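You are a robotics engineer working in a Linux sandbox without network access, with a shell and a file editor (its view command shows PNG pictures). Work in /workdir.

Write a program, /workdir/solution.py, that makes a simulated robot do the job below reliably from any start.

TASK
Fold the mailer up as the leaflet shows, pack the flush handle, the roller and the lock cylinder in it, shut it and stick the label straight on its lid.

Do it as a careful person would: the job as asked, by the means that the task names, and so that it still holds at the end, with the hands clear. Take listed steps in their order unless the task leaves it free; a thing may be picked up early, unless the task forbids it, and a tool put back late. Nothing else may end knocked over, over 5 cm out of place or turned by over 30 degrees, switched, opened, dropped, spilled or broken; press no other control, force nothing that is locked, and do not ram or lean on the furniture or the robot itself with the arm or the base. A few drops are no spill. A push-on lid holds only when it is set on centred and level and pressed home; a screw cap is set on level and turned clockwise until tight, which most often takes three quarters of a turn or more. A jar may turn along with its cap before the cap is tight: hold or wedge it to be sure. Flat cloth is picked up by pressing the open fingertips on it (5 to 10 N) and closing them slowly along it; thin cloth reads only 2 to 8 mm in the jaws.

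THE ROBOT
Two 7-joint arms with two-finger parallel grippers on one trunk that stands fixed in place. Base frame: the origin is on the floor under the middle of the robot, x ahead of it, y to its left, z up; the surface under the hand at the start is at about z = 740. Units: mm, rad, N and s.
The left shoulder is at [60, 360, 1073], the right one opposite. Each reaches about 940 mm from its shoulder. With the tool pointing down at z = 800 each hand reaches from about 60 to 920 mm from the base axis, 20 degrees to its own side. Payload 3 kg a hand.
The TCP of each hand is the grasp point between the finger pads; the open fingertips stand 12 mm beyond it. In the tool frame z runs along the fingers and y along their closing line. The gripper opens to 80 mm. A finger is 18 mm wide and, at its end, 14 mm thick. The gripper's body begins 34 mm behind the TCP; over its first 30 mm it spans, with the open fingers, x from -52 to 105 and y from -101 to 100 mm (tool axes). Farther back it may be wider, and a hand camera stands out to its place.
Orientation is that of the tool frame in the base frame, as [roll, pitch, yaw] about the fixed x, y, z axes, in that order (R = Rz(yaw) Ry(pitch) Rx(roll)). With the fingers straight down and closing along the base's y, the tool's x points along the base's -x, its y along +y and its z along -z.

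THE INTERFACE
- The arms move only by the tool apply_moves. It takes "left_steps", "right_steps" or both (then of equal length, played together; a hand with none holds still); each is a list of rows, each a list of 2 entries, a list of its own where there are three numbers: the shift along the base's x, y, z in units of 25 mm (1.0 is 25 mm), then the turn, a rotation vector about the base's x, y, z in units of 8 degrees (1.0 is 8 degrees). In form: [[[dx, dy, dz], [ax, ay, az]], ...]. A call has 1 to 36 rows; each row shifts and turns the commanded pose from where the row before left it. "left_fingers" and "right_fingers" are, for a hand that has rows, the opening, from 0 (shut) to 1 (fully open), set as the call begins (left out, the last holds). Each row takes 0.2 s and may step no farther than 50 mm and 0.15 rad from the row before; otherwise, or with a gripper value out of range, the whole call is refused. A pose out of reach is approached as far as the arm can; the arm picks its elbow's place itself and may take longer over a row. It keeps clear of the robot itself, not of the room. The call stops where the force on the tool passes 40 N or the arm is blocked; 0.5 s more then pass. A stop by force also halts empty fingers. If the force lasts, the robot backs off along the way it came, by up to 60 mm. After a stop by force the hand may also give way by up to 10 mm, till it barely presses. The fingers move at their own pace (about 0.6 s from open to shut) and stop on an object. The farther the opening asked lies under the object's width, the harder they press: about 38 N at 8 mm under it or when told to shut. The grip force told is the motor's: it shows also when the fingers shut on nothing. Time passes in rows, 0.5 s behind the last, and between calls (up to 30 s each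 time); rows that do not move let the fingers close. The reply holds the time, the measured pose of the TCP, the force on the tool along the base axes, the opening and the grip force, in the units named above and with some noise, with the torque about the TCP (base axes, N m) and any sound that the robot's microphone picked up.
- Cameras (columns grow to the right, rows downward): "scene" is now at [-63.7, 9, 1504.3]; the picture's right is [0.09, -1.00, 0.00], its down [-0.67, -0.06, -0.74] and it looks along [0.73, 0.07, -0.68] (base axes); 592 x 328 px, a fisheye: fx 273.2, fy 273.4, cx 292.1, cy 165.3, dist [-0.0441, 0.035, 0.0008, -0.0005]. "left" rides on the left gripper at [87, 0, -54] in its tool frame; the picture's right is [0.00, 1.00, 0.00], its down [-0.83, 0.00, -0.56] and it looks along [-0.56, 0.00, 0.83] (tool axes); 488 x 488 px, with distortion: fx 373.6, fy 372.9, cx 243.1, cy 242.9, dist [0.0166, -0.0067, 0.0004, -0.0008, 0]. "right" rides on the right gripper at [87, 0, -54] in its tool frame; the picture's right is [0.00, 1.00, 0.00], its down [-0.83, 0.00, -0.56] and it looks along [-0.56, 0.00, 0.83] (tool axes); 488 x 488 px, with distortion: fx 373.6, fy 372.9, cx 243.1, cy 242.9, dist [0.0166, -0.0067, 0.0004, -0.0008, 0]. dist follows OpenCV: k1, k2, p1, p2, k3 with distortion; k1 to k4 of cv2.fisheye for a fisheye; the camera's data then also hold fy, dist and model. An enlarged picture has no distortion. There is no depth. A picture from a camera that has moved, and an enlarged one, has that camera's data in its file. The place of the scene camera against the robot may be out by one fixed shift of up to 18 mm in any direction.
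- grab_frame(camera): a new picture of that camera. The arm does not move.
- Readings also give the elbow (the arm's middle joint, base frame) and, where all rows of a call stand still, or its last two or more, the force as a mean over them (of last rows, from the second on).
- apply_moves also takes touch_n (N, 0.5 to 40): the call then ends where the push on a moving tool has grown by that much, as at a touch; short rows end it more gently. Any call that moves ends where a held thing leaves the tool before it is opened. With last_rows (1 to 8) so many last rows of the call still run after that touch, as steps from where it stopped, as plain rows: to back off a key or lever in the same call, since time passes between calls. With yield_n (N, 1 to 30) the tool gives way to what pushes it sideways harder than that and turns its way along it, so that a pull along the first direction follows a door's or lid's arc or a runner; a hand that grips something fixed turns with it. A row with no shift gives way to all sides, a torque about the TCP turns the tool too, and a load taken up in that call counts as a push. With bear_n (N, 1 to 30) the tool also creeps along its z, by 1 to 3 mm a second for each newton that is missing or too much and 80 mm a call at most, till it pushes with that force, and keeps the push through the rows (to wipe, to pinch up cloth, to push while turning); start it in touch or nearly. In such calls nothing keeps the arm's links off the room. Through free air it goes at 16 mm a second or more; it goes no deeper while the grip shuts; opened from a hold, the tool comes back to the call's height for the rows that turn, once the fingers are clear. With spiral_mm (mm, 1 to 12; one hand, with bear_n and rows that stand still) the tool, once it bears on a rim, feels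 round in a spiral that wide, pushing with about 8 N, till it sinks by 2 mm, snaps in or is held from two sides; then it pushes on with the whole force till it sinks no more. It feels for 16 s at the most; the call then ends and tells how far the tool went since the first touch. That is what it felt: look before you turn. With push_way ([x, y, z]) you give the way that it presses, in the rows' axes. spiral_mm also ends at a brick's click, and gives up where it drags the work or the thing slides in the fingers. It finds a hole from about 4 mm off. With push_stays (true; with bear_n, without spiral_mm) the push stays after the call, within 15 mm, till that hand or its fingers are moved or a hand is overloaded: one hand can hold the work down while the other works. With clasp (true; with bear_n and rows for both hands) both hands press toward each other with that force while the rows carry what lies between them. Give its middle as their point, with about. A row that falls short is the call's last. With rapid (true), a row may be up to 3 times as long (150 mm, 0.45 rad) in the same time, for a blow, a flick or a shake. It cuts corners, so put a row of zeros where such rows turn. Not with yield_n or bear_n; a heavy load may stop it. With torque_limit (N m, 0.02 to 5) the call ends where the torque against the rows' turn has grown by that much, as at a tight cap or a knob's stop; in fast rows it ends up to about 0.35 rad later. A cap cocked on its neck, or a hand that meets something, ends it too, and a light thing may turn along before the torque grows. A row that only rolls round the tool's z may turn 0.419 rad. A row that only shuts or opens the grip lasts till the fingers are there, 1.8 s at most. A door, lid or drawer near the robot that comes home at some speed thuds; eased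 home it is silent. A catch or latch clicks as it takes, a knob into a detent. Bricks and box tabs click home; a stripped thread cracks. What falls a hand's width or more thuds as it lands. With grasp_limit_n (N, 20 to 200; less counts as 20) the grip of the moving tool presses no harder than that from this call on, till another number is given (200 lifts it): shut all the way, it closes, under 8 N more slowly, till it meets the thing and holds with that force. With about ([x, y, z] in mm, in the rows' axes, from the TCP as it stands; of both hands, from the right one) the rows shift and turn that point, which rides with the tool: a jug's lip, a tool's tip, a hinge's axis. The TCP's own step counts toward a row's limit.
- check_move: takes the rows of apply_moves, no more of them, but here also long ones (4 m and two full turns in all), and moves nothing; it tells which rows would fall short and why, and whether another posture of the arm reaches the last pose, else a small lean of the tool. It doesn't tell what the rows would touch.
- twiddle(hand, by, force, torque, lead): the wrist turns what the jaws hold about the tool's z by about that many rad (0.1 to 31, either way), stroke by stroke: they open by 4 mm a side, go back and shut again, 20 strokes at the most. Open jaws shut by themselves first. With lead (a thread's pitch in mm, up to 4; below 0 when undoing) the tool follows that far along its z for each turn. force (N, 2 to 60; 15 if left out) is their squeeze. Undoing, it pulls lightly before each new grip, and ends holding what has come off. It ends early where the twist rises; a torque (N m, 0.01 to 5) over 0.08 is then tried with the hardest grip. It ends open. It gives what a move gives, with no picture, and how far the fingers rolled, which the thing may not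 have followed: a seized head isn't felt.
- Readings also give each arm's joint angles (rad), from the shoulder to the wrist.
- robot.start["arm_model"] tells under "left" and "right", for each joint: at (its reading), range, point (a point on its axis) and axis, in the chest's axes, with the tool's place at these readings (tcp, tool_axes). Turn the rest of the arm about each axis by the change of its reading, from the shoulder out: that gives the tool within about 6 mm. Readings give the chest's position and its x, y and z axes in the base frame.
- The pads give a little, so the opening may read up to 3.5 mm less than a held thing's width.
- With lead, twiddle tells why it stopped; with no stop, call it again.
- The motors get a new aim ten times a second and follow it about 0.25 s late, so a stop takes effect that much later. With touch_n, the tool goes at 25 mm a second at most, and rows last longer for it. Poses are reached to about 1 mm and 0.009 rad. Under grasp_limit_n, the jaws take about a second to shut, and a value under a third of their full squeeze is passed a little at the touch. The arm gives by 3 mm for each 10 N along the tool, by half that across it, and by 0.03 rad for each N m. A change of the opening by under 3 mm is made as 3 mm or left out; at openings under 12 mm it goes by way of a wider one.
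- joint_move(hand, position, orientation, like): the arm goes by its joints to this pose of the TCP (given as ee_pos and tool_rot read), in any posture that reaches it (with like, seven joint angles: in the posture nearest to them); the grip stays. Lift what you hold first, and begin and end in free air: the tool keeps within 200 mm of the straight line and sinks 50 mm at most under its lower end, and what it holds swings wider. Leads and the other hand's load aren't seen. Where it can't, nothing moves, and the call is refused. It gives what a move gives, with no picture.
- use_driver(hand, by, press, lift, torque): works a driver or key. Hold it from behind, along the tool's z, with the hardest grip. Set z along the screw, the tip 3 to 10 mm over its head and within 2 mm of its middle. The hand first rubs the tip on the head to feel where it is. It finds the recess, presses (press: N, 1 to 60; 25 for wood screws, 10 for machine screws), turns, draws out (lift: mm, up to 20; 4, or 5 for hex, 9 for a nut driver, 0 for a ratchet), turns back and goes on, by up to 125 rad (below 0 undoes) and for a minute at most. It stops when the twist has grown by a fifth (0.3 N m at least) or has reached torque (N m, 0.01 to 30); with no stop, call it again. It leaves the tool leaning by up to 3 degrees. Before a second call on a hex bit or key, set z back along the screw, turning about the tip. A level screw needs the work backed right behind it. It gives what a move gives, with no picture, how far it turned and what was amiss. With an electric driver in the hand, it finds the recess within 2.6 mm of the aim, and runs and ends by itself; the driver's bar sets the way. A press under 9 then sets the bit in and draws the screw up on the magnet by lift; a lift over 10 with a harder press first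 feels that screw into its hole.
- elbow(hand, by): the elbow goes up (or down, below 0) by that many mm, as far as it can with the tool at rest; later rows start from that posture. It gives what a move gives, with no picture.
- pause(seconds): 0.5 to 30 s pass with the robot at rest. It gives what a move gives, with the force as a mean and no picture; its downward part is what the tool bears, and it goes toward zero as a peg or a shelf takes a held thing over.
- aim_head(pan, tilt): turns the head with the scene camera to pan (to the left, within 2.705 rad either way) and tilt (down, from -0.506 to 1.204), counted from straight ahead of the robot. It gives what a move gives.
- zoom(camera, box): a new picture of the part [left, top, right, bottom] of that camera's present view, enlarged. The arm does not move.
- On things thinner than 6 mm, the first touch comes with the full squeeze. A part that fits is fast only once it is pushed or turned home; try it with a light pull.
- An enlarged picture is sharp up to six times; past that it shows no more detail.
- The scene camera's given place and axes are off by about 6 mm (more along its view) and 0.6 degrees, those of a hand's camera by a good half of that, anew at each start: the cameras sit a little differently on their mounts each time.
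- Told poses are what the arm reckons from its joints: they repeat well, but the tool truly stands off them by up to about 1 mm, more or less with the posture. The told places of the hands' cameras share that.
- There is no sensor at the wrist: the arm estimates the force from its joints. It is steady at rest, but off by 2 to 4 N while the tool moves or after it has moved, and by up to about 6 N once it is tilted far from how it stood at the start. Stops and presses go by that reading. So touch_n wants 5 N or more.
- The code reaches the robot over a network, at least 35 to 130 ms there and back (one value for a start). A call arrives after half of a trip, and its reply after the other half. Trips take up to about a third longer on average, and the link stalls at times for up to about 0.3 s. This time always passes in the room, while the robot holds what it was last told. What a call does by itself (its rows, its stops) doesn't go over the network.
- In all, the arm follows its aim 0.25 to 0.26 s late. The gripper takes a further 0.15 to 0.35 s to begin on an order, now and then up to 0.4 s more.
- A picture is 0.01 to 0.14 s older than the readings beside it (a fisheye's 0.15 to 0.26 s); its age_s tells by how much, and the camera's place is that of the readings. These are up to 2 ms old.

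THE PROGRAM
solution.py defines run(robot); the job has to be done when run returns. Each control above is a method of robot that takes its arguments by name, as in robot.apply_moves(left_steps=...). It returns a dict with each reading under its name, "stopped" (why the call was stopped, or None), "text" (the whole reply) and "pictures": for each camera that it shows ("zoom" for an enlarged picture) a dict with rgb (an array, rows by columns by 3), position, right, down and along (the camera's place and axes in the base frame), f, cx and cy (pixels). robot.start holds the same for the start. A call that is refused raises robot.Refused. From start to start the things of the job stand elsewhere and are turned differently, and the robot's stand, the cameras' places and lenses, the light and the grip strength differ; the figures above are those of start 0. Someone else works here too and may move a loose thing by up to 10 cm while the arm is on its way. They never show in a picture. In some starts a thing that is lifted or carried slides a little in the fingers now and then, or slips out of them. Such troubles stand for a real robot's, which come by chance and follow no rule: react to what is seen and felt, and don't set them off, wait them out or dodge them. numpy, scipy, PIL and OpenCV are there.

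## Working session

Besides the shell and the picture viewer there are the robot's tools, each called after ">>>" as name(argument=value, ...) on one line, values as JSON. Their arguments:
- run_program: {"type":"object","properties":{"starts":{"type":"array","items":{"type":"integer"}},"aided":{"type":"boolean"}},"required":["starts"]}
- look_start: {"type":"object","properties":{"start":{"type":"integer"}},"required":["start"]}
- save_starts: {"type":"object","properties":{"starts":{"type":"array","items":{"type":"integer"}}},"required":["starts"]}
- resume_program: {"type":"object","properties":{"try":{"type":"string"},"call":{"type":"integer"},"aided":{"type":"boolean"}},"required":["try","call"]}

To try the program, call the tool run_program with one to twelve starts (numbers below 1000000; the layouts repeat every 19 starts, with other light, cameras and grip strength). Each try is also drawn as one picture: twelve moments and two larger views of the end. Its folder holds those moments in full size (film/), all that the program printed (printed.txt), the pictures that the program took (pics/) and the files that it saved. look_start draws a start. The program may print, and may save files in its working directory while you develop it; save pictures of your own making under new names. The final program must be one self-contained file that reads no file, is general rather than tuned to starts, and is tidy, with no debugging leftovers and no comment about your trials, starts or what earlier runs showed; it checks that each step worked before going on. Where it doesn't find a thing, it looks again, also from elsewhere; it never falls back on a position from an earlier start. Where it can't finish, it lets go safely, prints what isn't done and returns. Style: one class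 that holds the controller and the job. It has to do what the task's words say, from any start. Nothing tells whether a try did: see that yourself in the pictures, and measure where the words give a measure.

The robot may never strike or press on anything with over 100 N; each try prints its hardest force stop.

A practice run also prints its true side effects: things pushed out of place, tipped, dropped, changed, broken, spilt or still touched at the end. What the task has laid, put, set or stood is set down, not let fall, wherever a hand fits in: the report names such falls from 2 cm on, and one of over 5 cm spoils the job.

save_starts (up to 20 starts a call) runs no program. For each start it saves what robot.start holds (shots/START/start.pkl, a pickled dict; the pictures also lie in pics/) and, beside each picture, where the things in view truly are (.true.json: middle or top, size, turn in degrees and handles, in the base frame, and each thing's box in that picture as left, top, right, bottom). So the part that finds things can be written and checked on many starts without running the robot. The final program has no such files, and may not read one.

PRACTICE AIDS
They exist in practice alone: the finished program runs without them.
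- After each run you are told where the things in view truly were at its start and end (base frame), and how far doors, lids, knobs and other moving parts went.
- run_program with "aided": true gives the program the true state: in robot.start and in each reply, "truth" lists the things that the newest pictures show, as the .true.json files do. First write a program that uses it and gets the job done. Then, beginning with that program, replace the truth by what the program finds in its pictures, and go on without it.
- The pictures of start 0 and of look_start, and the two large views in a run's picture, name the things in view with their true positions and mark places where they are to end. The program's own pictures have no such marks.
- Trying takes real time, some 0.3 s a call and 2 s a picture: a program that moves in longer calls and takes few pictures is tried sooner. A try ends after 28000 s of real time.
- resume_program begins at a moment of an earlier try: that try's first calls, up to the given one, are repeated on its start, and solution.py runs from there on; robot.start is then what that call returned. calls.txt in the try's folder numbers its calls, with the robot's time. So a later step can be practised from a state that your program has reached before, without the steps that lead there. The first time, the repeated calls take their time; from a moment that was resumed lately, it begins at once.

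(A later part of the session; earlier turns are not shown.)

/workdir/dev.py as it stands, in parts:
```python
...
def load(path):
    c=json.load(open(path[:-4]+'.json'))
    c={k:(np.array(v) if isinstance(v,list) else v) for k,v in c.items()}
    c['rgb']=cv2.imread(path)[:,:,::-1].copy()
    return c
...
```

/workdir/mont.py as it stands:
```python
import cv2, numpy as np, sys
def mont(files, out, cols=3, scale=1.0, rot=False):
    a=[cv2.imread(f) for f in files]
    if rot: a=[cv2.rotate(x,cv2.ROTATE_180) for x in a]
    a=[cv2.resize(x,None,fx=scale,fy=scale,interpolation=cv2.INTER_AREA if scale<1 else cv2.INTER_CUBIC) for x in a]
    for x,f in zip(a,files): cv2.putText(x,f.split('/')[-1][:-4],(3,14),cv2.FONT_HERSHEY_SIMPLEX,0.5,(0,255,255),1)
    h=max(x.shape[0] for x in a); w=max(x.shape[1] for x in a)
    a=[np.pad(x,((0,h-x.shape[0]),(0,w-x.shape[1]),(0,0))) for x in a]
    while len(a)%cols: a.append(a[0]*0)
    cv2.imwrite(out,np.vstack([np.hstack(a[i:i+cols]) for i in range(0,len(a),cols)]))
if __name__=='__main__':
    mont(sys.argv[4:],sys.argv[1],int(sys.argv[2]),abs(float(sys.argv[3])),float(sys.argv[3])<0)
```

>>> run_program(starts=[12,0,1,2,3], aided=true)

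```text
start 12: the program ran to its end; ended at 512 s after 206 calls; force stops 1, the hardest at 40 N; side effects: sp box right inner is still touched; picture: runs/087_start12/film.png
truly, at the start (base frame, mm): mailer middle [455.0, 38.0, 741.0], turned 170.0 degrees; flush handle middle [520.0, 229.0, 748.0], turned 95.0 degrees; mailer inside top [454.0, 34.0, 743.0], turned 170.0 degrees; roller middle [632.0, 228.0, 748.0], turned -18.0 degrees; lock cylinder middle [430.0, 285.0, 747.0], turned -82.0 degrees; label middle [429.0, -385.0, 815.0], turned -90.0 degrees; mailer left lid wing middle [542.0, -151.0, 741.0], turned to 0.0 degrees (shut 90.0, open 0.0); mailer left back ear middle [568.0, -68.0, 741.0], turned to 0.0 degrees (shut 90.0, open 0.0); leaflet middle [805.0, -50.0, 873.0], turned -90.0 degrees; mailer left wall top middle [623.0, 9.0, 741.0], turned to 0.0 degrees (shut 90.0, open 0.0); mailer left inner wall middle [655.0, 3.0, 741.0], turned to 0.0 degrees (shut 90.0, open 0.0); mailer lid middle [426.0, -130.0, 741.0], turned to -0.0 degrees (shut 90.0, open 0.0); mailer left outer wall middle [591.0, 14.0, 741.0], turned to -0.0 degrees (shut 90.0, open 0.0); mailer tuck flap middle [412.0, -210.0, 741.0], turned to -0.0 degrees (shut 90.0, open 0.0); mailer back wall middle [440.0, -47.0, 741.0], turned to -0.0 degrees (shut 90.0, open 0.0); mailer front wall middle [470.0, 123.0, 741.0], turned to 0.0 degrees (shut 90.0, open 0.0)
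truly, at the end (base frame, mm): mailer middle [402.0, -3.0, 747.0], turned -88.0 degrees; flush handle middle [709.0, 301.0, 748.0], turned -179.0 degrees; mailer inside top [406.0, -3.0, 748.0], turned -88.0 degrees; roller middle [634.0, 230.0, 748.0], turned -19.0 degrees; lock cylinder middle [447.0, 343.0, 747.0], turned -1.0 degrees; label middle [429.0, -385.0, 815.0], turned -90.0 degrees; mailer right inner wall middle [411.0, -183.0, 776.0], turned to 78.1 degrees (shut 90.0, open 0.0); mailer right wall top middle [409.0, -174.0, 748.0], turned to -1.0 degrees (shut 90.0, open 0.0); mailer right outer wall middle [407.0, -141.0, 747.0], turned to 0.8 degrees (shut 90.0, open 0.0); mailer right front ear middle [371.0, -113.0, 783.0], turned to 80.2 degrees (shut 90.0, open 0.0); mailer right back ear middle [490.0, -106.0, 768.0], turned to 86.6 degrees (shut 90.0, open 0.0); mailer left back ear middle [482.0, 129.0, 748.0], turned to 12.3 degrees (shut 90.0, open 0.0); mailer left lid wing middle [569.0, 122.0, 745.0], turned to 0.0 degrees (shut 90.0, open 0.0); mailer left inner wall middle [398.0, 178.0, 776.0], turned to 75.9 degrees (shut 90.0, open 0.0); mailer left wall top middle [396.0, 168.0, 747.0], turned to -0.4 degrees (shut 90.0, open 0.0); mailer left outer wall middle [397.0, 135.0, 747.0], turned to 0.8 degrees (shut 90.0, open 0.0)
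truly, parts that move: mailer left lid wing turns from 90 (shut) to 0 (open) degrees: 0 at the start, 0 to 0.1 on the way, 0 at the end; mailer left back ear turns from 90 (shut) to 0 (open) degrees: 0 at the start, -0.1 to 18.5 on the way, 12.3 at the end; mailer left wall top turns from 90 (shut) to 0 (open) degrees: 0 at the start, -13 to 21 on the way, -0.4 at the end; mailer left inner wall turns from 90 (shut) to 0 (open) degrees: 0 at the start, 0 to 154.2 on the way, 75.9 at the end; mailer lid turns from 90 (shut) to 0 (open) degrees: -0 at the start, -0.7 to 0.1 on the way, -0.2 at the end; mailer left outer wall turns from 90 (shut) to 0 (open) degrees: -0 at the start, -8 to 2.4 on the way, 0.8 at the end; mailer tuck flap turns from 90 (shut) to 0 (open) degrees: -0 at the start, -0 to -0 on the way, 0 at the end; mailer back wall turns from 90 (shut) to 0 (open) degrees: -0 at the start, -0 to 8.1 on the way, 7 at the end
survey @0 t=0
  [15] look moved[0.4 0.8 0.1] err[-0.2 -0.7 -0. ]  
find_things @15 t=28
plan @17 t=28
  edge 228.0 stage [420.   0. 260.] work [420.   0. -90.] 21
clear_way @17 t=28
slide_blank @47 t=68
  [48] look moved[0.2 0.7 0. ] err[-0.3 -0.7 -0. ]  
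  [59] look moved[ 1.1  0.2 -1.2] err[ 0.2 -0.7  0.4]  
  [71] look moved[-6.  1. -1.] err[ 0.2 -0.6 -0.3]  
raise_handles @71 t=112
  [85] look moved[-0.2 -4.4  0.3] err[ 0.   0.5 -0.1]  Rinner=92(-1)
  [101] look moved[ 2.   0.5 -0.9] err[-0.7 -1.   0.4]  Ltop=9(+0) Linner=92(-1) Rinner=84(+5)
rock_forward @101 t=192
  [112] lag l p[-173.   25.   52.] e[ 2.5  0.3 10.1] F[ 1. -3. -0.] o29.8 | r p[174.  26.  52.] e[-1.1  1.3  9.5] F[-1.  1. -0.] o29.7
  [117] look moved[-18.  -1.   0.] err[1.2 0.5 0.2] tilt7 Ltop=-2(+9) Rtop=-2(+9) Rinner=92(-8)
raise_back_ears @117 t=244
  [131] look moved[-0.2 -3.5  0.8] err[-1.9  0.9 -0.6] tilt7 
  [147] look moved[0. 1. 0.] err[ 0.2  0.9 -0.4] tilt7 
bend_front_wall @147 t=322
  [160] look moved[-1.2 -0.9  0.4] err[ 9.  -1.1 -0.5] tilt7 
fold_front @160 t=372
  [175] look moved[3. 3. 0.] err[ 2.8 -0.2 -1.1] tilt2 front=83(+1) back=7(-5) Lbe=12(+74) Linner=77(+14)
  [189] look moved[1. 0. 0.] err[ 8.3 -1.1 -0.6] tilt7 
  [204] look moved[-4. -3.  1.] err[6.4 1.4 0.1] tilt5 front=78(+5) back=7(-6) Rbe=87(-1) Rfe=80(+0) Rinner=78(+13)
fold_sides @204 t=507
  [205] STOP row 17 (left hand): the force on the tool passed  l p[-190.  134.  104.] e[ 210.7   41.9 -124.4] F[ 0. -6.  3.] o35.7 | r p[181.   1.  40.] e[ 0.2  0.1 -0.6] F[-0.  1.  1.] o2.7
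TROUBLE stopped in row 17 (left hand): the force on the tool passed its limit at 40 N (the readings are from after the stop); the commanded pose is now the measured one travel:371 < pinch:395 < raise_back_wall:1236 < fold_sides:1306 < script:1647
  [205] end l p[-190.  134.  104.] e[-0.2  0.5 84.6] F[ 0. -6.  3.] o35.7 | r p[181.   1.  40.] e[ 0.2  0.1 -0.6] F[-0.  1.  1.] o2.7
  q [[-0.14, 0.85, 0.18, 1.7, 0.73, 1.78, -0.92], [0.23, 0.29, 0.3, 2.69, 0.9, 0.12, -0.39]]
  [206] end true: [0. 0.] -88.0 5

start 0: the program ran to its end; ended at 82 s after 61 calls; force stops 1, the hardest at 40 N; side effects: none; picture: runs/087_start0/film.png
truly, at the start (base frame, mm): mailer middle [426.0, -71.0, 741.0], turned -112.0 degrees; flush handle middle [552.0, 188.0, 748.0], turned 176.0 degrees; mailer inside top [429.0, -72.0, 743.0], turned -112.0 degrees; roller middle [304.0, 232.0, 748.0], turned -121.0 degrees; lock cylinder middle [402.0, 248.0, 747.0], turned -85.0 degrees; label middle [359.0, -407.0, 815.0], turned -96.0 degrees; mailer left inner wall middle [500.0, 118.0, 741.0], turned to 0.0 degrees (shut 90.0, open 0.0); mailer right lid wing middle [541.0, -244.0, 741.0], turned to 0.0 degrees (shut 90.0, open 0.0); mailer left wall top middle [488.0, 88.0, 741.0], turned to 0.0 degrees (shut 90.0, open 0.0); mailer right back ear middle [457.0, -223.0, 741.0], turned to 0.0 degrees (shut 90.0, open 0.0); mailer left outer wall middle [476.0, 57.0, 741.0], turned to 0.0 degrees (shut 90.0, open 0.0); mailer lid middle [584.0, -134.0, 741.0], turned to -0.0 degrees (shut 90.0, open 0.0); mailer back wall middle [506.0, -103.0, 741.0], turned to -0.0 degrees (shut 90.0, open 0.0); mailer left back ear middle [552.0, 19.0, 741.0], turned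 to 0.0 degrees (shut 90.0, open 0.0); mailer right outer wall middle [375.0, -199.0, 741.0], turned to 0.0 degrees (shut 90.0, open 0.0); mailer left front ear middle [394.0, 81.0, 741.0], turned to -0.0 degrees (shut 90.0, open 0.0)
truly, at the end (base frame, mm): mailer middle [428.0, -82.0, 741.0], turned -98.0 degrees; mailer inside top [432.0, -83.0, 743.0], turned -98.0 degrees; roller middle [304.0, 232.0, 748.0], turned -121.0 degrees; lock cylinder middle [263.0, 41.0, 747.0], turned -91.0 degrees; label middle [359.0, -407.0, 815.0], turned -96.0 degrees; mailer right back ear middle [493.0, -222.0, 741.0], turned to 0.0 degrees (shut 90.0, open 0.0); mailer left front ear middle [362.0, 58.0, 742.0], turned to 0.1 degrees (shut 90.0, open 0.0); mailer right wall top middle [404.0, -251.0, 741.0], turned to 0.0 degrees (shut 90.0, open 0.0); mailer left wall top middle [451.0, 87.0, 742.0], turned to 0.0 degrees (shut 90.0, open 0.0); mailer right outer wall middle [408.0, -219.0, 741.0], turned to 0.0 degrees (shut 90.0, open 0.0); mailer left inner wall middle [456.0, 119.0, 742.0], turned to 0.0 degrees (shut 90.0, open 0.0); mailer right inner wall middle [399.0, -283.0, 741.0], turned to -0.0 degrees (shut 90.0, open 0.0); mailer left outer wall middle [447.0, 55.0, 742.0], turned to 0.0 degrees (shut 90.0, open 0.0); mailer right lid wing middle [581.0, -223.0, 742.0], turned to 0.0 degrees (shut 90.0, open 0.0); mailer right front ear middle [326.0, -199.0, 741.0], turned to 0.0 degrees (shut 90.0, open 0.0); mailer left back ear middle [529.0, 35.0, 742.0], turned to 0.1 degrees (shut 90.0, open 0.0)
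truly, parts that move: mailer left inner wall turns from 90 (shut) to 0 (open) degrees: 0 at the start, 0 to 0 on the way, 0 at the end; mailer right lid wing turns from 90 (shut) to 0 (open) degrees: 0 at the start, 0 to 0 on the way, 0 at the end; mailer left wall top turns from 90 (shut) to 0 (open) degrees: 0 at the start, 0 to 0 on the way, 0 at the end; mailer right back ear turns from 90 (shut) to 0 (open) degrees: 0 at the start, 0 to 0.2 on the way, 0 at the end; mailer left outer wall turns from 90 (shut) to 0 (open) degrees: 0 at the start, 0 to 0 on the way, 0 at the end; mailer lid turns from 90 (shut) to 0 (open) degrees: -0 at the start, -0 to -0 on the way, -0 at the end; mailer back wall turns from 90 (shut) to 0 (open) degrees: -0 at the start, -0 to -0 on the way, -0 at the end; mailer left back ear turns from 90 (shut) to 0 (open) degrees: 0 at the start, 0 to 0.1 on the way, 0.1 at the end
survey @0 t=0
  [15] look moved[-0.6  0.2 -0.1] err[ 0.5 -0.2  0.1]  
find_things @15 t=28
plan @17 t=28
  edge 228.0 stage [430.  40. -90.] work [430. -20. -90.] 13
clear_way @17 t=28
  [19] unreachable left: row 5, 6, 7 (row 5: joint 7 at its end (1 is at the shoulder); short by 32.0 mm and 0.489 rad; another posture
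  [38] locate lock cylinder [404.8 247.3  86.3] changed 8 err [ 2.8 -0.7] -9
  [40] unreachable left: row 5, 6, 7 (row 5: joint 7 at its end (1 is at the shoulder); short by 3.0 mm and 0.401 rad; another posture 
slide_blank @53 t=69
  [54] look moved[-0.5  0.2 -0.1] err[ 0.7 -0.3  0. ]  
  [60] STOP row 8 (left hand): the force on the tool passed i l p[-142. -109.   13.] e[ 29.9 -41.   -0.6] F[-1. -2.  1.] o9.7 | r p[153. 115.  13.] e[-13.7  41.3  -0.2] F[ 3.  1. -0.] o0.0
TROUBLE stopped in row 8 (left hand): the force on the tool passed its limit at 40 N (the readings are from after the stop); the commanded pose is now the measured one slide_blank:1055 < script:1647
  [60] end l p[-142. -109.   13.] e[96.1 57.1 -0.6] F[-1. -2.  1.] o9.7 | r p[153. 115.  13.] e[130.4  22.7  -0.2] F[ 3.  1. -0.] o0.0
  q [[0.62, 0.4, 0.03, 2.63, -0.13, 0.11, 0.65], [-1.79, -0.74, 2.25, 2.45, 1.3, 0.58, 1.06]]
  [61] end true: [9.5 5.2] -98.0 0

start 1: the program ran to its end; ended at 83 s after 48 calls; force stops 1, the hardest at 40 N; side effects: none; picture: runs/087_start1/film.png
truly, at the start (base frame, mm): mailer middle [396.0, -66.0, 741.0], turned -52.0 degrees; flush handle middle [277.0, 243.0, 748.0], turned 56.0 degrees; mailer inside top [399.0, -64.0, 743.0], turned -52.0 degrees; roller middle [629.0, 297.0, 748.0], turned -55.0 degrees; lock cylinder middle [359.0, 152.0, 747.0], turned -101.0 degrees; label middle [480.0, -371.0, 815.0], turned -82.0 degrees; label feeder middle [518.0, -366.0, 777.0], turned -82.0 degrees; mailer right inner wall middle [520.0, -227.0, 741.0], turned to 0.0 degrees (shut 90.0, open 0.0); mailer left lid wing middle [459.0, 132.0, 741.0], turned to 0.0 degrees (shut 90.0, open 0.0); mailer right back ear middle [542.0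, -117.0, 741.0], turned to 0.0 degrees (shut 90.0, open 0.0); mailer right outer wall middle [480.0, -176.0, 741.0], turned to -0.0 degrees (shut 90.0, open 0.0); mailer left back ear middle [384.0, 88.0, 741.0], turned to 0.0 degrees (shut 90.0, open 0.0); mailer tuck flap middle [595.0, 87.0, 741.0], turned to -0.0 degrees (shut 90.0, open 0.0); mailer right lid wing middle [604.0, -56.0, 741.0], turned to 0.0 degrees (shut 90.0, open 0.0); mailer lid middle [531.0, 38.0, 741.0], turned to -0.0 degrees (shut 90.0, open 0.0); mailer right front ear middle [408.0, -221.0, 741.0], turned to -0.0 degrees (shut 90.0, open 0.0)
truly, at the end (base frame, mm): mailer middle [409.0, 19.0, 741.0], turned -91.0 degrees; flush handle middle [277.0, 243.0, 748.0], turned 56.0 degrees; mailer inside top [413.0, 18.0, 743.0], turned -91.0 degrees; roller middle [629.0, 297.0, 748.0], turned -55.0 degrees; lock cylinder middle [503.0, 304.0, 747.0], turned -90.0 degrees; mailer left inner wall middle [412.0, 222.0, 742.0], turned to 0.0 degrees (shut 90.0, open 0.0); mailer right inner wall middle [406.0, -185.0, 742.0], turned to 0.0 degrees (shut 90.0, open 0.0); mailer left wall top middle [411.0, 189.0, 742.0], turned to 0.0 degrees (shut 90.0, open 0.0); mailer right wall top middle [406.0, -152.0, 742.0], turned to 0.0 degrees (shut 90.0, open 0.0); mailer left outer wall middle [411.0, 157.0, 741.0], turned to -0.0 degrees (shut 90.0, open 0.0); mailer right outer wall middle [407.0, -119.0, 742.0], turned to 0.0 degrees (shut 90.0, open 0.0); mailer left back ear middle [495.0, 147.0, 742.0], turned to 0.3 degrees (shut 90.0, open 0.0); mailer left front ear middle [326.0, 150.0, 742.0], turned to 0.0 degrees (shut 90.0, open 0.0); mailer right front ear middle [322.0, -110.0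, 742.0], turned to 0.0 degrees (shut 90.0, open 0.0); mailer right back ear middle [492.0, -112.0, 742.0], turned to 0.0 degrees (shut 90.0, open 0.0); label feeder middle [518.0, -366.0, 777.0], turned -82.0 degrees
truly, parts that move: mailer right inner wall turns from 90 (shut) to 0 (open) degrees: 0 at the start, 0 to 0 on the way, 0 at the end; mailer left lid wing turns from 90 (shut) to 0 (open) degrees: 0 at the start, 0 to 0 on the way, 0 at the end; mailer right back ear turns from 90 (shut) to 0 (open) degrees: 0 at the start, 0 to 0 on the way, 0 at the end; mailer right outer wall turns from 90 (shut) to 0 (open) degrees: -0 at the start, -0 to -0 on the way, 0 at the end; mailer left back ear turns from 90 (shut) to 0 (open) degrees: 0 at the start, 0 to 0.3 on the way, 0.3 at the end; mailer tuck flap turns from 90 (shut) to 0 (open) degrees: -0 at the start, -0 to -0 on the way, -0 at the end; mailer right lid wing turns from 90 (shut) to 0 (open) degrees: 0 at the start, 0 to 0 on the way, 0 at the end; mailer lid turns from 90 (shut) to 0 (open) degrees: -0 at the start, -0 to -0 on the way, -0 at the end
survey @0 t=0
  [15] look moved[-0.9  0.5  0.3] err[ 0.4 -0.8 -0.3]  
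find_things @15 t=28
plan @17 t=28
  edge 228.0 stage [410.  20. -90.] work [410.  20. -90.] 13
clear_way @17 t=28
  [19] unreachable left: row 5, 6, 7 (row 5: joint 7 at its end (1 is at the shoulder); short by 40.0 mm and 0.506 rad; another posture
slide_blank @32 t=48
  [33] look moved[-0.4  0.8  0.3] err[ 0.4 -0.8 -0.3]  
  [44] look moved[-1. -1. -1.] err[ 0.6 -1.1  0.1]  
raise_handles @44 t=74
  [47] STOP row 4 (left hand): the force on the tool passed i l p[-262.   -0.   12.] e[ -0.4  -0.2 -11.3] F[0. 0. 0.] o19.8 | r p[261.   0.  13.] e[ -1.2   0.2 -10.7] F[ 1. -0.  1.] o20.0
TROUBLE stopped in row 4 (left hand): the force on the tool passed its limit at 40 N (the readings are from after the stop); the commanded pose is now the measured one bend_pair:1103 < raise_handles:1118 < script:1647
  [47] end l p[-262.   -0.   12.] e[-0.6 -0.2 -0.2] F[0. 0. 0.] o19.8 | r p[261.   0.  13.] e[-0.1  0.2  0.1] F[ 1. -0.  1.] o20.0
  q [[-0.11, 0.37, 0.15, 2.72, -0.8, 0.08, 0.82], [0.22, 0.35, 0.03, 2.76, -0.31, 0.04, 0.57]]
  [48] end true: [-1.1 -0.6] -91.0 0

start 2: the program ran to its end; ended at 964 s after 408 calls; force stops 0; side effects: none; picture: runs/087_start2/film.png
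truly, at the start (base frame, mm): mailer middle [442.0, -182.0, 741.0], turned -80.0 degrees; flush handle middle [578.0, 88.0, 748.0], turned -88.0 degrees; mailer inside top [445.0, -181.0, 743.0], turned -80.0 degrees; roller middle [395.0, 200.0, 748.0], turned -30.0 degrees; lock cylinder middle [509.0, 224.0, 747.0], turned -69.0 degrees; label middle [644.0, -455.0, 815.0], turned -88.0 degrees; mailer right wall top middle [470.0, -350.0, 741.0], turned to 0.0 degrees (shut 90.0, open 0.0); mailer right back ear middle [547.0, -296.0, 741.0], turned to 0.0 degrees (shut 90.0, open 0.0); mailer right outer wall middle [465.0, -318.0, 741.0], turned to 0.0 degrees (shut 90.0, open 0.0); mailer right inner wall middle [476.0, -382.0, 741.0], turned to 0.0 degrees (shut 90.0, open 0.0); mailer left lid wing middle [590.0, -36.0, 741.0], turned to 0.0 degrees (shut 90.0, open 0.0); mailer left back ear middle [503.0, -40.0, 741.0], turned to 0.0 degrees (shut 90.0, open 0.0); mailer right lid wing middle [630.0, -270.0, 741.0], turned to 0.0 degrees (shut 90.0, open 0.0); mailer right front ear middle [380.0, -324.0, 741.0], turned to -0.0 degrees (shut 90.0, open 0.0); mailer left inner wall middle [407.0, 18.0, 741.0], turned to 0.0 degrees (shut 90.0, open 0.0); label feeder middle [682.0, -454.0, 777.0], turned -88.0 degrees
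truly, at the end (base frame, mm): lock cylinder middle [448.0, -19.0, 750.0], turned -96.0 degrees; label middle [480.0, -57.0, 800.0], turned -95.0 degrees; mailer right wall top middle [467.0, -147.0, 801.0], turned to 82.9 degrees (shut 90.0, open 0.0); mailer right outer wall middle [466.0, -150.0, 771.0], turned to 89.6 degrees (shut 90.0, open 0.0); folded blue work t-shirt middle [558.0, 480.0, 769.0], turned -89.0 degrees; mailer right inner wall middle [467.0, -143.0, 772.0], turned to 96.4 degrees (shut 90.0, open 0.0); folded blue work t-shirt middle [553.0, 482.0, 749.0], turned -91.0 degrees; mailer lid middle [478.0, -42.0, 798.0], turned to 91.4 degrees (shut 90.0, open 0.0); label feeder middle [682.0, -454.0, 777.0], turned -88.0 degrees; mailer front wall middle [421.0, -37.0, 771.0], turned to 89.3 degrees (shut 90.0, open 0.0); mailer tuck flap middle [424.0, -37.0, 770.0], turned to 88.1 degrees (shut 90.0, open 0.0); mailer back wall middle [533.0, -48.0, 771.0], turned to 91.0 degrees (shut 90.0, open 0.0); mailer left wall top middle [488.0, 62.0, 801.0], turned to 88.6 degrees (shut 90.0, open 0.0); mailer left outer wall middle [488.0, 66.0, 771.0], turned to 89.5 degrees (shut 90.0, open 0.0); mailer left inner wall middle [488.0, 58.0, 772.0], turned to 90.7 degrees (shut 90.0, open 0.0); mailer left lid wing middle [488.0, 54.0, 777.0], turned to 89.9 degrees (shut 90.0, open 0.0)
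truly, parts that move: mailer right wall top turns from 90 (shut) to 0 (open) degrees: 0 at the start, 0 to 85.1 on the way, 82.9 at the end; mailer right back ear turns from 90 (shut) to 0 (open) degrees: 0 at the start, 0 to 148.4 on the way, 89.5 at the end; mailer right outer wall turns from 90 (shut) to 0 (open) degrees: 0 at the start, -5.2 to 90.5 on the way, 89.6 at the end; mailer right inner wall turns from 90 (shut) to 0 (open) degrees: 0 at the start, 0 to 154.4 on the way, 96.4 at the end; mailer left lid wing turns from 90 (shut) to 0 (open) degrees: 0 at the start, -5.2 to 151.3 on the way, 89.9 at the end; mailer left back ear turns from 90 (shut) to 0 (open) degrees: 0 at the start, 0 to 146.5 on the way, 89.5 at the end; mailer right lid wing turns from 90 (shut) to 0 (open) degrees: 0 at the start, 0 to 148.8 on the way, 89 at the end; mailer right front ear turns from 90 (shut) to 0 (open) degrees: -0 at the start, -97.1 to 137.6 on the way, 89.5 at the end
[205] look moved[-0.3 -1.7  0.2] err[ 1.3 -0.7 -0.4]  Rbe=88(+1) Rfe=80(+0) Rinner=72(+14)
fold_sides @205 t=499
  [215] look moved[0. 0. 0.] err[ 1.6 -0.7 -0.5]  back=24(+0)
  [240] heard: click, click
  [242] lag l p[-120.   18.   36.] e[1.1 1.4 4. ] F[ 1. -1.  9.] o2.8 | r p[104.  -9.  86.] e[-0.3 -3.1 -9.8] F[ 0. -0. -2.] o24.0
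  [243] lag l p[-120.   18.   36.] e[0.9 1.4 4.3] F[ 1. -0.  2.] o29.6 | r p[104.  -8.  86.] e[-0.3 -2.4 -9.8] F[ 1. -0. -2.] o24.0
  [244] lag l p[-125.    9.   91.] e[-0.2  1.6  0. ] F[0. 0. 2.] o29.6 | r p[104.  -8.  86.] e[-0.4 -2.5 -9.8] F[ 0. -0. -2.] o24.0
  [245] lag 
  [247] look moved[-5.  3. -5.] err[ 1.2 -0.4  0.2]  Lfe=79(+1) Rtop=84(+6)
  [272] heard: click, click
  [274] lag l p[-104.   -8.   82.] e[ -0.9  -2.5 -13.2] F[ 2. -1.  1.] o24.0 | r p[ 69. -57.  51.] e[0.8 0.4 1. ] F[-0.  1. -0.] o2.8
  [275] lag l p[-159.  -10.  138.] e[  0.5  -2.3 -11.8] F[ 1.  1. -0.] o24.0 | r p[ 69. -57.  51.] e[0.8 0.4 1. ] F[-0. -0.  1.] o2.8
  [276] lag r p[ 68. -57.  51.] e[-0.1  0.1  0.9] F[-0. -0.  1.] o2.8
  [277] look moved[-1.2  0.4 -0.2] err[ 1.4 -0.8  0.1]  front=90(-1) back=89(+1) Lfe=90(+0) Rfe=90(+0) Router=90(+1) Rinner=96(-6)
fold_flaps @277 t=659
  [288] look moved[0. 0. 0.] err[ 0.7 -1.2  0.4]  lid=-54(+1)
  [296] look moved[-0.7  1.2 -0.4] err[ 0.8 -1.5  0.2]  
  [300] look moved[0. 0. 0.] err[ 0.7 -1.3  0.1]  Louter=90(+1) Ltop=89(+1) Lwing=90(+1)
  [311] look moved[-0.7  0.3 -0.1] err[ 0.4 -0.3 -0.2]  Lbe=90(+0) Linner=90(+0)
pack_items @314 t=767
  [315] look moved[-0.4  1.3  0.2] err[ 0.1 -1.6  0.1]  Rwing=86(+1)
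  [332] look moved[ 0. -1.  0.] err[ 0.1 -0.7  0.1]  
  [349] look moved[-0.1 -1.3 -0.1] err[ 0.6 -0.4  0.3]  
  [355] locate lock cylinder [728.1 140.    0.1] changed 1 err [0.1 6. ] 0
raise_lid @365 t=855
  [366] look moved[-0.6  0.4 -0.3] err[ 1.1 -0.5  0.3]  
  [380] look moved[-1.1  1.5 -0.3] err[ 0.6 -1.6  0.3]  
shut_lid @380 t=892
  [390] look moved[0. 0. 0.] err[ 0.8 -1.3 -0.4]  
stick_label @390 t=925
  [407] ! right hand out of reach, approached as far as the arm can: row 13 (row 13: joint 5, 6 at its end (1 is at the shoulder); short by 23.0 mm and 0.105 rad)
TROUBLE a hand fell short of its way travel:371 < park:377 < lay_label:1496 < stick_label:1507 < script:1647
  [407] end r p[281.  -5. 200.] e[-117.   -42.6  -29.9] F[-1. -0. -0.] o16.0
  q [[-0.44, -0.25, 0.45, 2.61, 0.15, 0.76, -0.1], [-0.72, 0.13, 0.92, 2.31, 2.87, -0.57, -2.24]]
  [408] end true: [1.  0.1] -96.0 0 lid=91 Rwing=89

start 3: the program ran to its end; ended at 29 s after 17 calls; force stops 0; side effects: none; picture: runs/087_start3/film.png
truly, at the start (base frame, mm): mailer middle [476.0, -72.0, 741.0], turned 133.0 degrees; flush handle middle [442.0, 304.0, 748.0], turned -145.0 degrees; mailer inside top [473.0, -75.0, 743.0], turned 133.0 degrees; roller middle [335.0, 265.0, 748.0], turned 96.0 degrees; lock cylinder middle [551.0, 308.0, 747.0], turned -66.0 degrees; label middle [354.0, -407.0, 815.0], turned -86.0 degrees; mailer left wall top middle [592.0, -198.0, 741.0], turned to 0.0 degrees (shut 90.0, open 0.0); mailer left outer wall middle [570.0, -173.0, 741.0], turned to -0.0 degrees (shut 90.0, open 0.0); mailer left inner wall middle [614.0, -221.0, 741.0], turned to 0.0 degrees (shut 90.0, open 0.0); mailer left back ear middle [502.0, -225.0, 741.0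], turned to 0.0 degrees (shut 90.0, open 0.0); mailer left front ear middle [626.0, -110.0, 741.0], turned to -0.0 degrees (shut 90.0, open 0.0); mailer left lid wing middle [431.0, -275.0, 741.0], turned to 0.0 degrees (shut 90.0, open 0.0); mailer back wall middle [413.0, -131.0, 741.0], turned to -0.0 degrees (shut 90.0, open 0.0); mailer front wall middle [539.0, -14.0, 741.0], turned to 0.0 degrees (shut 90.0, open 0.0); mailer lid middle [351.0, -188.0, 741.0], turned to -0.0 degrees (shut 90.0, open 0.0); label feeder middle [392.0, -404.0, 777.0], turned -86.0 degrees
truly, at the end (base frame, mm): mailer middle [476.0, -72.0, 741.0], turned 133.0 degrees; flush handle middle [442.0, 304.0, 748.0], turned -145.0 degrees; mailer inside top [473.0, -75.0, 743.0], turned 133.0 degrees; roller middle [335.0, 265.0, 748.0], turned 96.0 degrees; lock cylinder middle [551.0, 308.0, 747.0], turned -66.0 degrees; label middle [354.0, -407.0, 815.0], turned -86.0 degrees; label feeder middle [392.0, -404.0, 777.0], turned -86.0 degrees; louvre slat middle [481.0, -645.0, 764.0], turned -90.0 degrees; louvre slat middle [451.0, -645.0, 764.0], turned -90.0 degrees; louvre slat middle [511.0, -645.0, 764.0], turned -90.0 degrees; louvre slat middle [421.0, -645.0, 764.0], turned -90.0 degrees; louvre slat middle [391.0, -645.0, 764.0], turned -90.0 degrees; louvre slat middle [361.0, -645.0, 764.0], turned -90.0 degrees; white keeper strip middle [571.0, -640.0, 746.0], turned -1.0 degrees; mailer left lid wing middle [431.0, -275.0, 741.0], turned to 0.0 degrees (shut 90.0, open 0.0); louvre slat middle [331.0, -645.0, 764.0], turned -90.0 degrees
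truly, parts that move: mailer left wall top turns from 90 (shut) to 0 (open) degrees: 0 at the start, 0 to 0 on the way, 0 at the end; mailer left outer wall turns from 90 (shut) to 0 (open) degrees: -0 at the start, -0 to -0 on the way, -0 at the end; mailer left inner wall turns from 90 (shut) to 0 (open) degrees: 0 at the start, 0 to 0 on the way, 0 at the end; mailer left back ear turns from 90 (shut) to 0 (open) degrees: 0 at the start, 0 to 0 on the way, 0 at the end; mailer left front ear turns from 90 (shut) to 0 (open) degrees: -0 at the start, -0 to -0 on the way, -0 at the end; mailer left lid wing turns from 90 (shut) to 0 (open) degrees: 0 at the start, 0 to 0 on the way, 0 at the end; mailer back wall turns from 90 (shut) to 0 (open) degrees: -0 at the start, -0 to -0 on the way, -0 at the end; mailer front wall turns from 90 (shut) to 0 (open) degrees: 0 at the start, 0 to 0 on the way, 0 at the end
survey @0 t=0
  [15] look moved[-0.5  0.8  0.3] err[ 0.9 -0.7 -0.2]  
find_things @15 t=28
TROUBLE the label is not in sight find_things:825 < script:1647
  [16] end l p[ 292. -274.  230.] e[-0.2  0.3  0. ] F[ 0. -0.  1.] o80.0 | r p[-295.  270.  230.] e[-0.   1.3  0.3] F[-0. -1.  0.] o80.0
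  q [[-0.04, -0.23, 0.12, 2.61, 0.04, 0.76, 0.05], [-0.06, -0.19, -0.2, 2.57, -0.06, 0.76, -0.22]]
  [17] end true: [1.1 0.2] 133.0 0
```

View /workdir/runs/087_start12/film.png

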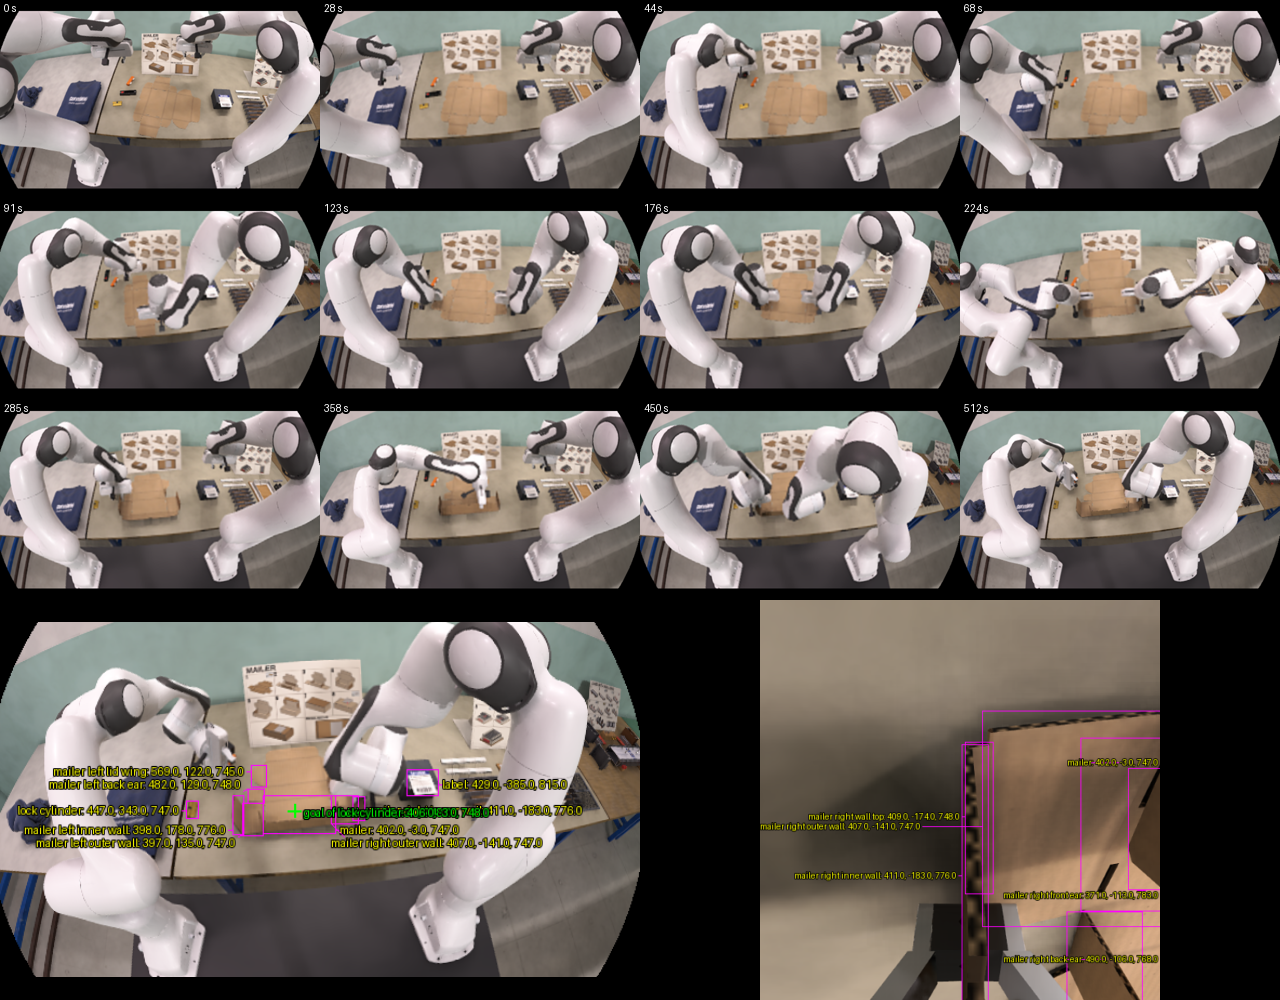

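```bash
cd /workdir; cat ik.py; ls runs/087_start12/pics | grep -v json | tr '\n' ' '
```

```text
exec(open('/workdir/off.py').read())
AM=pickle.load(open('/workdir/shots/8/start.pkl','rb'))['arm_model']
def fk(h,q):
    m=AM[h]; R=np.eye(3); t=np.zeros(3); P=[];A=[]
    for p,a,q0,qi in zip(m['point'],m['axis'],m['at'],q):
        p=R@np.array(p)+t; a=R@np.array(a); P.append(p); A.append(a)
        D=Rotation.from_rotvec(a/np.linalg.norm(a)*(qi-q0)).as_matrix(); R=D@R; t=D@(t-p)+p
    tcp=R@np.array(m['tcp'])+t; P=np.array(P);A=np.array(A)
    J=np.vstack([np.cross(A,tcp-P).T/300,A.T])
    return tcp+(0,0,1073),Rotation.from_matrix(R@np.array(m['tool_axes']).T),J,P+(0,0,1073)
def ik(h,q,pose,n=6):
    q=q.copy()
    for _ in range(n):
        p,R,J,_=fk(h,q); e=np.r_[(pose[0]-p)/300,(pose[1]*R.inv()).as_rotvec()]
        Ji=J.T@np.linalg.inv(J@J.T+1e-4*np.eye(6)); d=Ji@e+0.03*(np.eye(7)-Ji@J)@(ELBOW_UP-q)
        q+=d*min(1,0.3/np.abs(d).max())
    return q
def follow(h,place,poses,q=None):
    o=new(); o.work_in(*place); start=(vec(480,place[1]-SIDE[h]*400,970),NEUTRAL)
    o.aim={k:start for k in HANDS}
    q=ik(h,ELBOW_UP.copy(),start,30)
    for p in o.spread({h:o.route(h,poses[0],100)},60,0.2)[h]: q=ik(h,q,p,2)
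    o.aim[h]=o.to_base(poses[0]); Q=[]
    for p in o.spread({h:list(poses)},30,0.13)[h]: q=ik(h,q,p,3); Q.append(q)
    return np.array(Q)
def summ(Q): return 'q4<%.2f q6>%.2f |q5|<%.1f q7 %.1f..%.1f dq%.2f'%(Q[:,3].max(),Q[:,5].min(),np.abs(Q[:,4]).max(),Q[:,6].min(),Q[:,6].max(),np.abs(np.diff(Q,axis=0)).max() if len(Q)>1 else 0)
def swivel_q(h,pose,sw):
    """posture for a pose with the elbow swung outward by sw degrees from straight up"""
    q=ik(h,ELBOW_UP.copy(),pose,60)
    for _ in range(200):
        p,R,J,P=fk(h,q); e=sw-swivel(h,q)
        if abs(e)<1: break
        n=np.linalg.svd(J)[2][-1]; d=swivel(h,q+0.01*n)-swivel(h,q)
        q=q+n*np.clip(0.01*e/d,-0.08,0.08); q=ik0(h,q,pose,2)
    return q
def swivel(h,q):
    P=fk(h,q)[3]; a=P[5]-P[0]; a/=np.linalg.norm(a); u=vec(0,0,1)-a*a[2]; u/=np.linalg.norm(u); o=np.cross(u,a)*-SIDE[h]; e=P[3]-P[0]
    return np.degrees(np.arctan2(e@o,e@u))
def ik0(h,q,pose,n=3):
    q=q.copy()
    for _ in range(n):
        p,R,J,_=fk(h,q); e=np.r_[(pose[0]-p)/300,(pose[1]*R.inv()).as_rotvec()]
        d=J.T@np.linalg.solve(J@J.T+1e-4*np.eye(6),e); q+=d*min(1,0.3/np.abs(d).max())
    return q
def follow0(h,place,poses,sw):
    o=new(); o.work_in(*place); s=o.to_base(poses[0]); o.aim={k:s for k in HANDS}; q=swivel_q(h,s,sw); Q=[q]
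    for p in o.spread({h:list(poses)},30,0.13)[h]: q=ik0(h,q,p,3); Q.append(q)
    return np.array(Q)
000_left.png 000_right.png 000_scene.png 003_scene.png 005_left.png 008_left.png 012_right.png 014_right.png 017_zoom.png 018_zoom.png 019_zoom.png 020_scene.png 025_left.png 027_left.png 038_left.png 043_left.png 045_left.png 056_left.png 057_zoom.png 072_zoom.png 087_zoom.png 105_zoom.png 125_zoom.png 145_zoom.png 161_zoom.png 180_zoom.png 195_zoom.png 213_zoom.png 228_zoom.png 245_zoom.png 247_scene.png 
```

```bash
cd /workdir/runs/087_start12/pics && python3 /workdir/mont.py /workdir/v/b.png 2 1.0 125_zoom.png 145_zoom.png 180_zoom.png 195_zoom.png; ls -la --time-style=full-iso /workdir/runs/087_start*/printed.txt /workdir/solution.py; nproc; python3 -c "
import pickle;a=pickle.load(open('/workdir/shots/8/start.pkl','rb'))['arm_model'];print(a['left']);print(a['right']['range'])"
```

```text
-rw-r--r-- 1 agent agent  1264 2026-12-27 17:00:39.418599107 +0000 /workdir/runs/087_start0/printed.txt
-rw-r--r-- 1 agent agent  1144 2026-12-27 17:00:32.654599411 +0000 /workdir/runs/087_start1/printed.txt
-rw-r--r-- 1 agent agent  2064 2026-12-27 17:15:25.550559312 +0000 /workdir/runs/087_start12/printed.txt
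-rw-r--r-- 1 agent agent  3660 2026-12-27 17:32:51.330512347 +0000 /workdir/runs/087_start2/printed.txt
-rw-r--r-- 1 agent agent   427 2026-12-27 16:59:46.574601481 +0000 /workdir/runs/087_start3/printed.txt
-rw-r--r-- 1 agent agent 83463 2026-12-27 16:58:12.274258026 +0000 /workdir/solution.py
2
{'at': [0.28362, 0.40247, 0.12043, 1.62054, -0.05271, 1.12155, 0.41766], 'range': [[-2.86234, 2.86234], [-1.72788, 1.72788], [-2.86234, 2.86234], [0.10472, 3.03687], [-2.86234, 2.86234], [-0.57596, 3.12414], [-3.64774, 2.07694]], 'point': [[60.0, 360.0, 0.0], [60.0, 360.0, 0.0], [178.8, 325.4, 290.8], [248.4, 294.8, 258.7], [599.1, 144.1, 166.2], [599.1, 144.1, 166.2], [679.6, 108.5, 59.3]], 'axis': [[0.0, 0.0, -1.0], [0.2798, 0.9601, 0.0], [-0.376, 0.1096, -0.9201], [0.3838, 0.9222, -0.047], [-0.8237, 0.365, 0.434], [0.4053, 0.9142, 0.0004], [-0.0004, -0.0003, 1.0]], 'slides': [False, False, False, False, False, False, False], 'tcp': [679.7, 108.5, -40.7], 'tool_axes': [[-1.0, -0.0004, -0.0004], [-0.0004, 1.0, 0.0003], [0.0004, 0.0003, -1.0]]}
[[-2.86234, 2.86234], [-1.72788, 1.72788], [-2.86234, 2.86234], [0.10472, 3.03687], [-2.86234, 2.86234], [-0.57596, 3.12414], [-3.64774, 2.07694]]
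```

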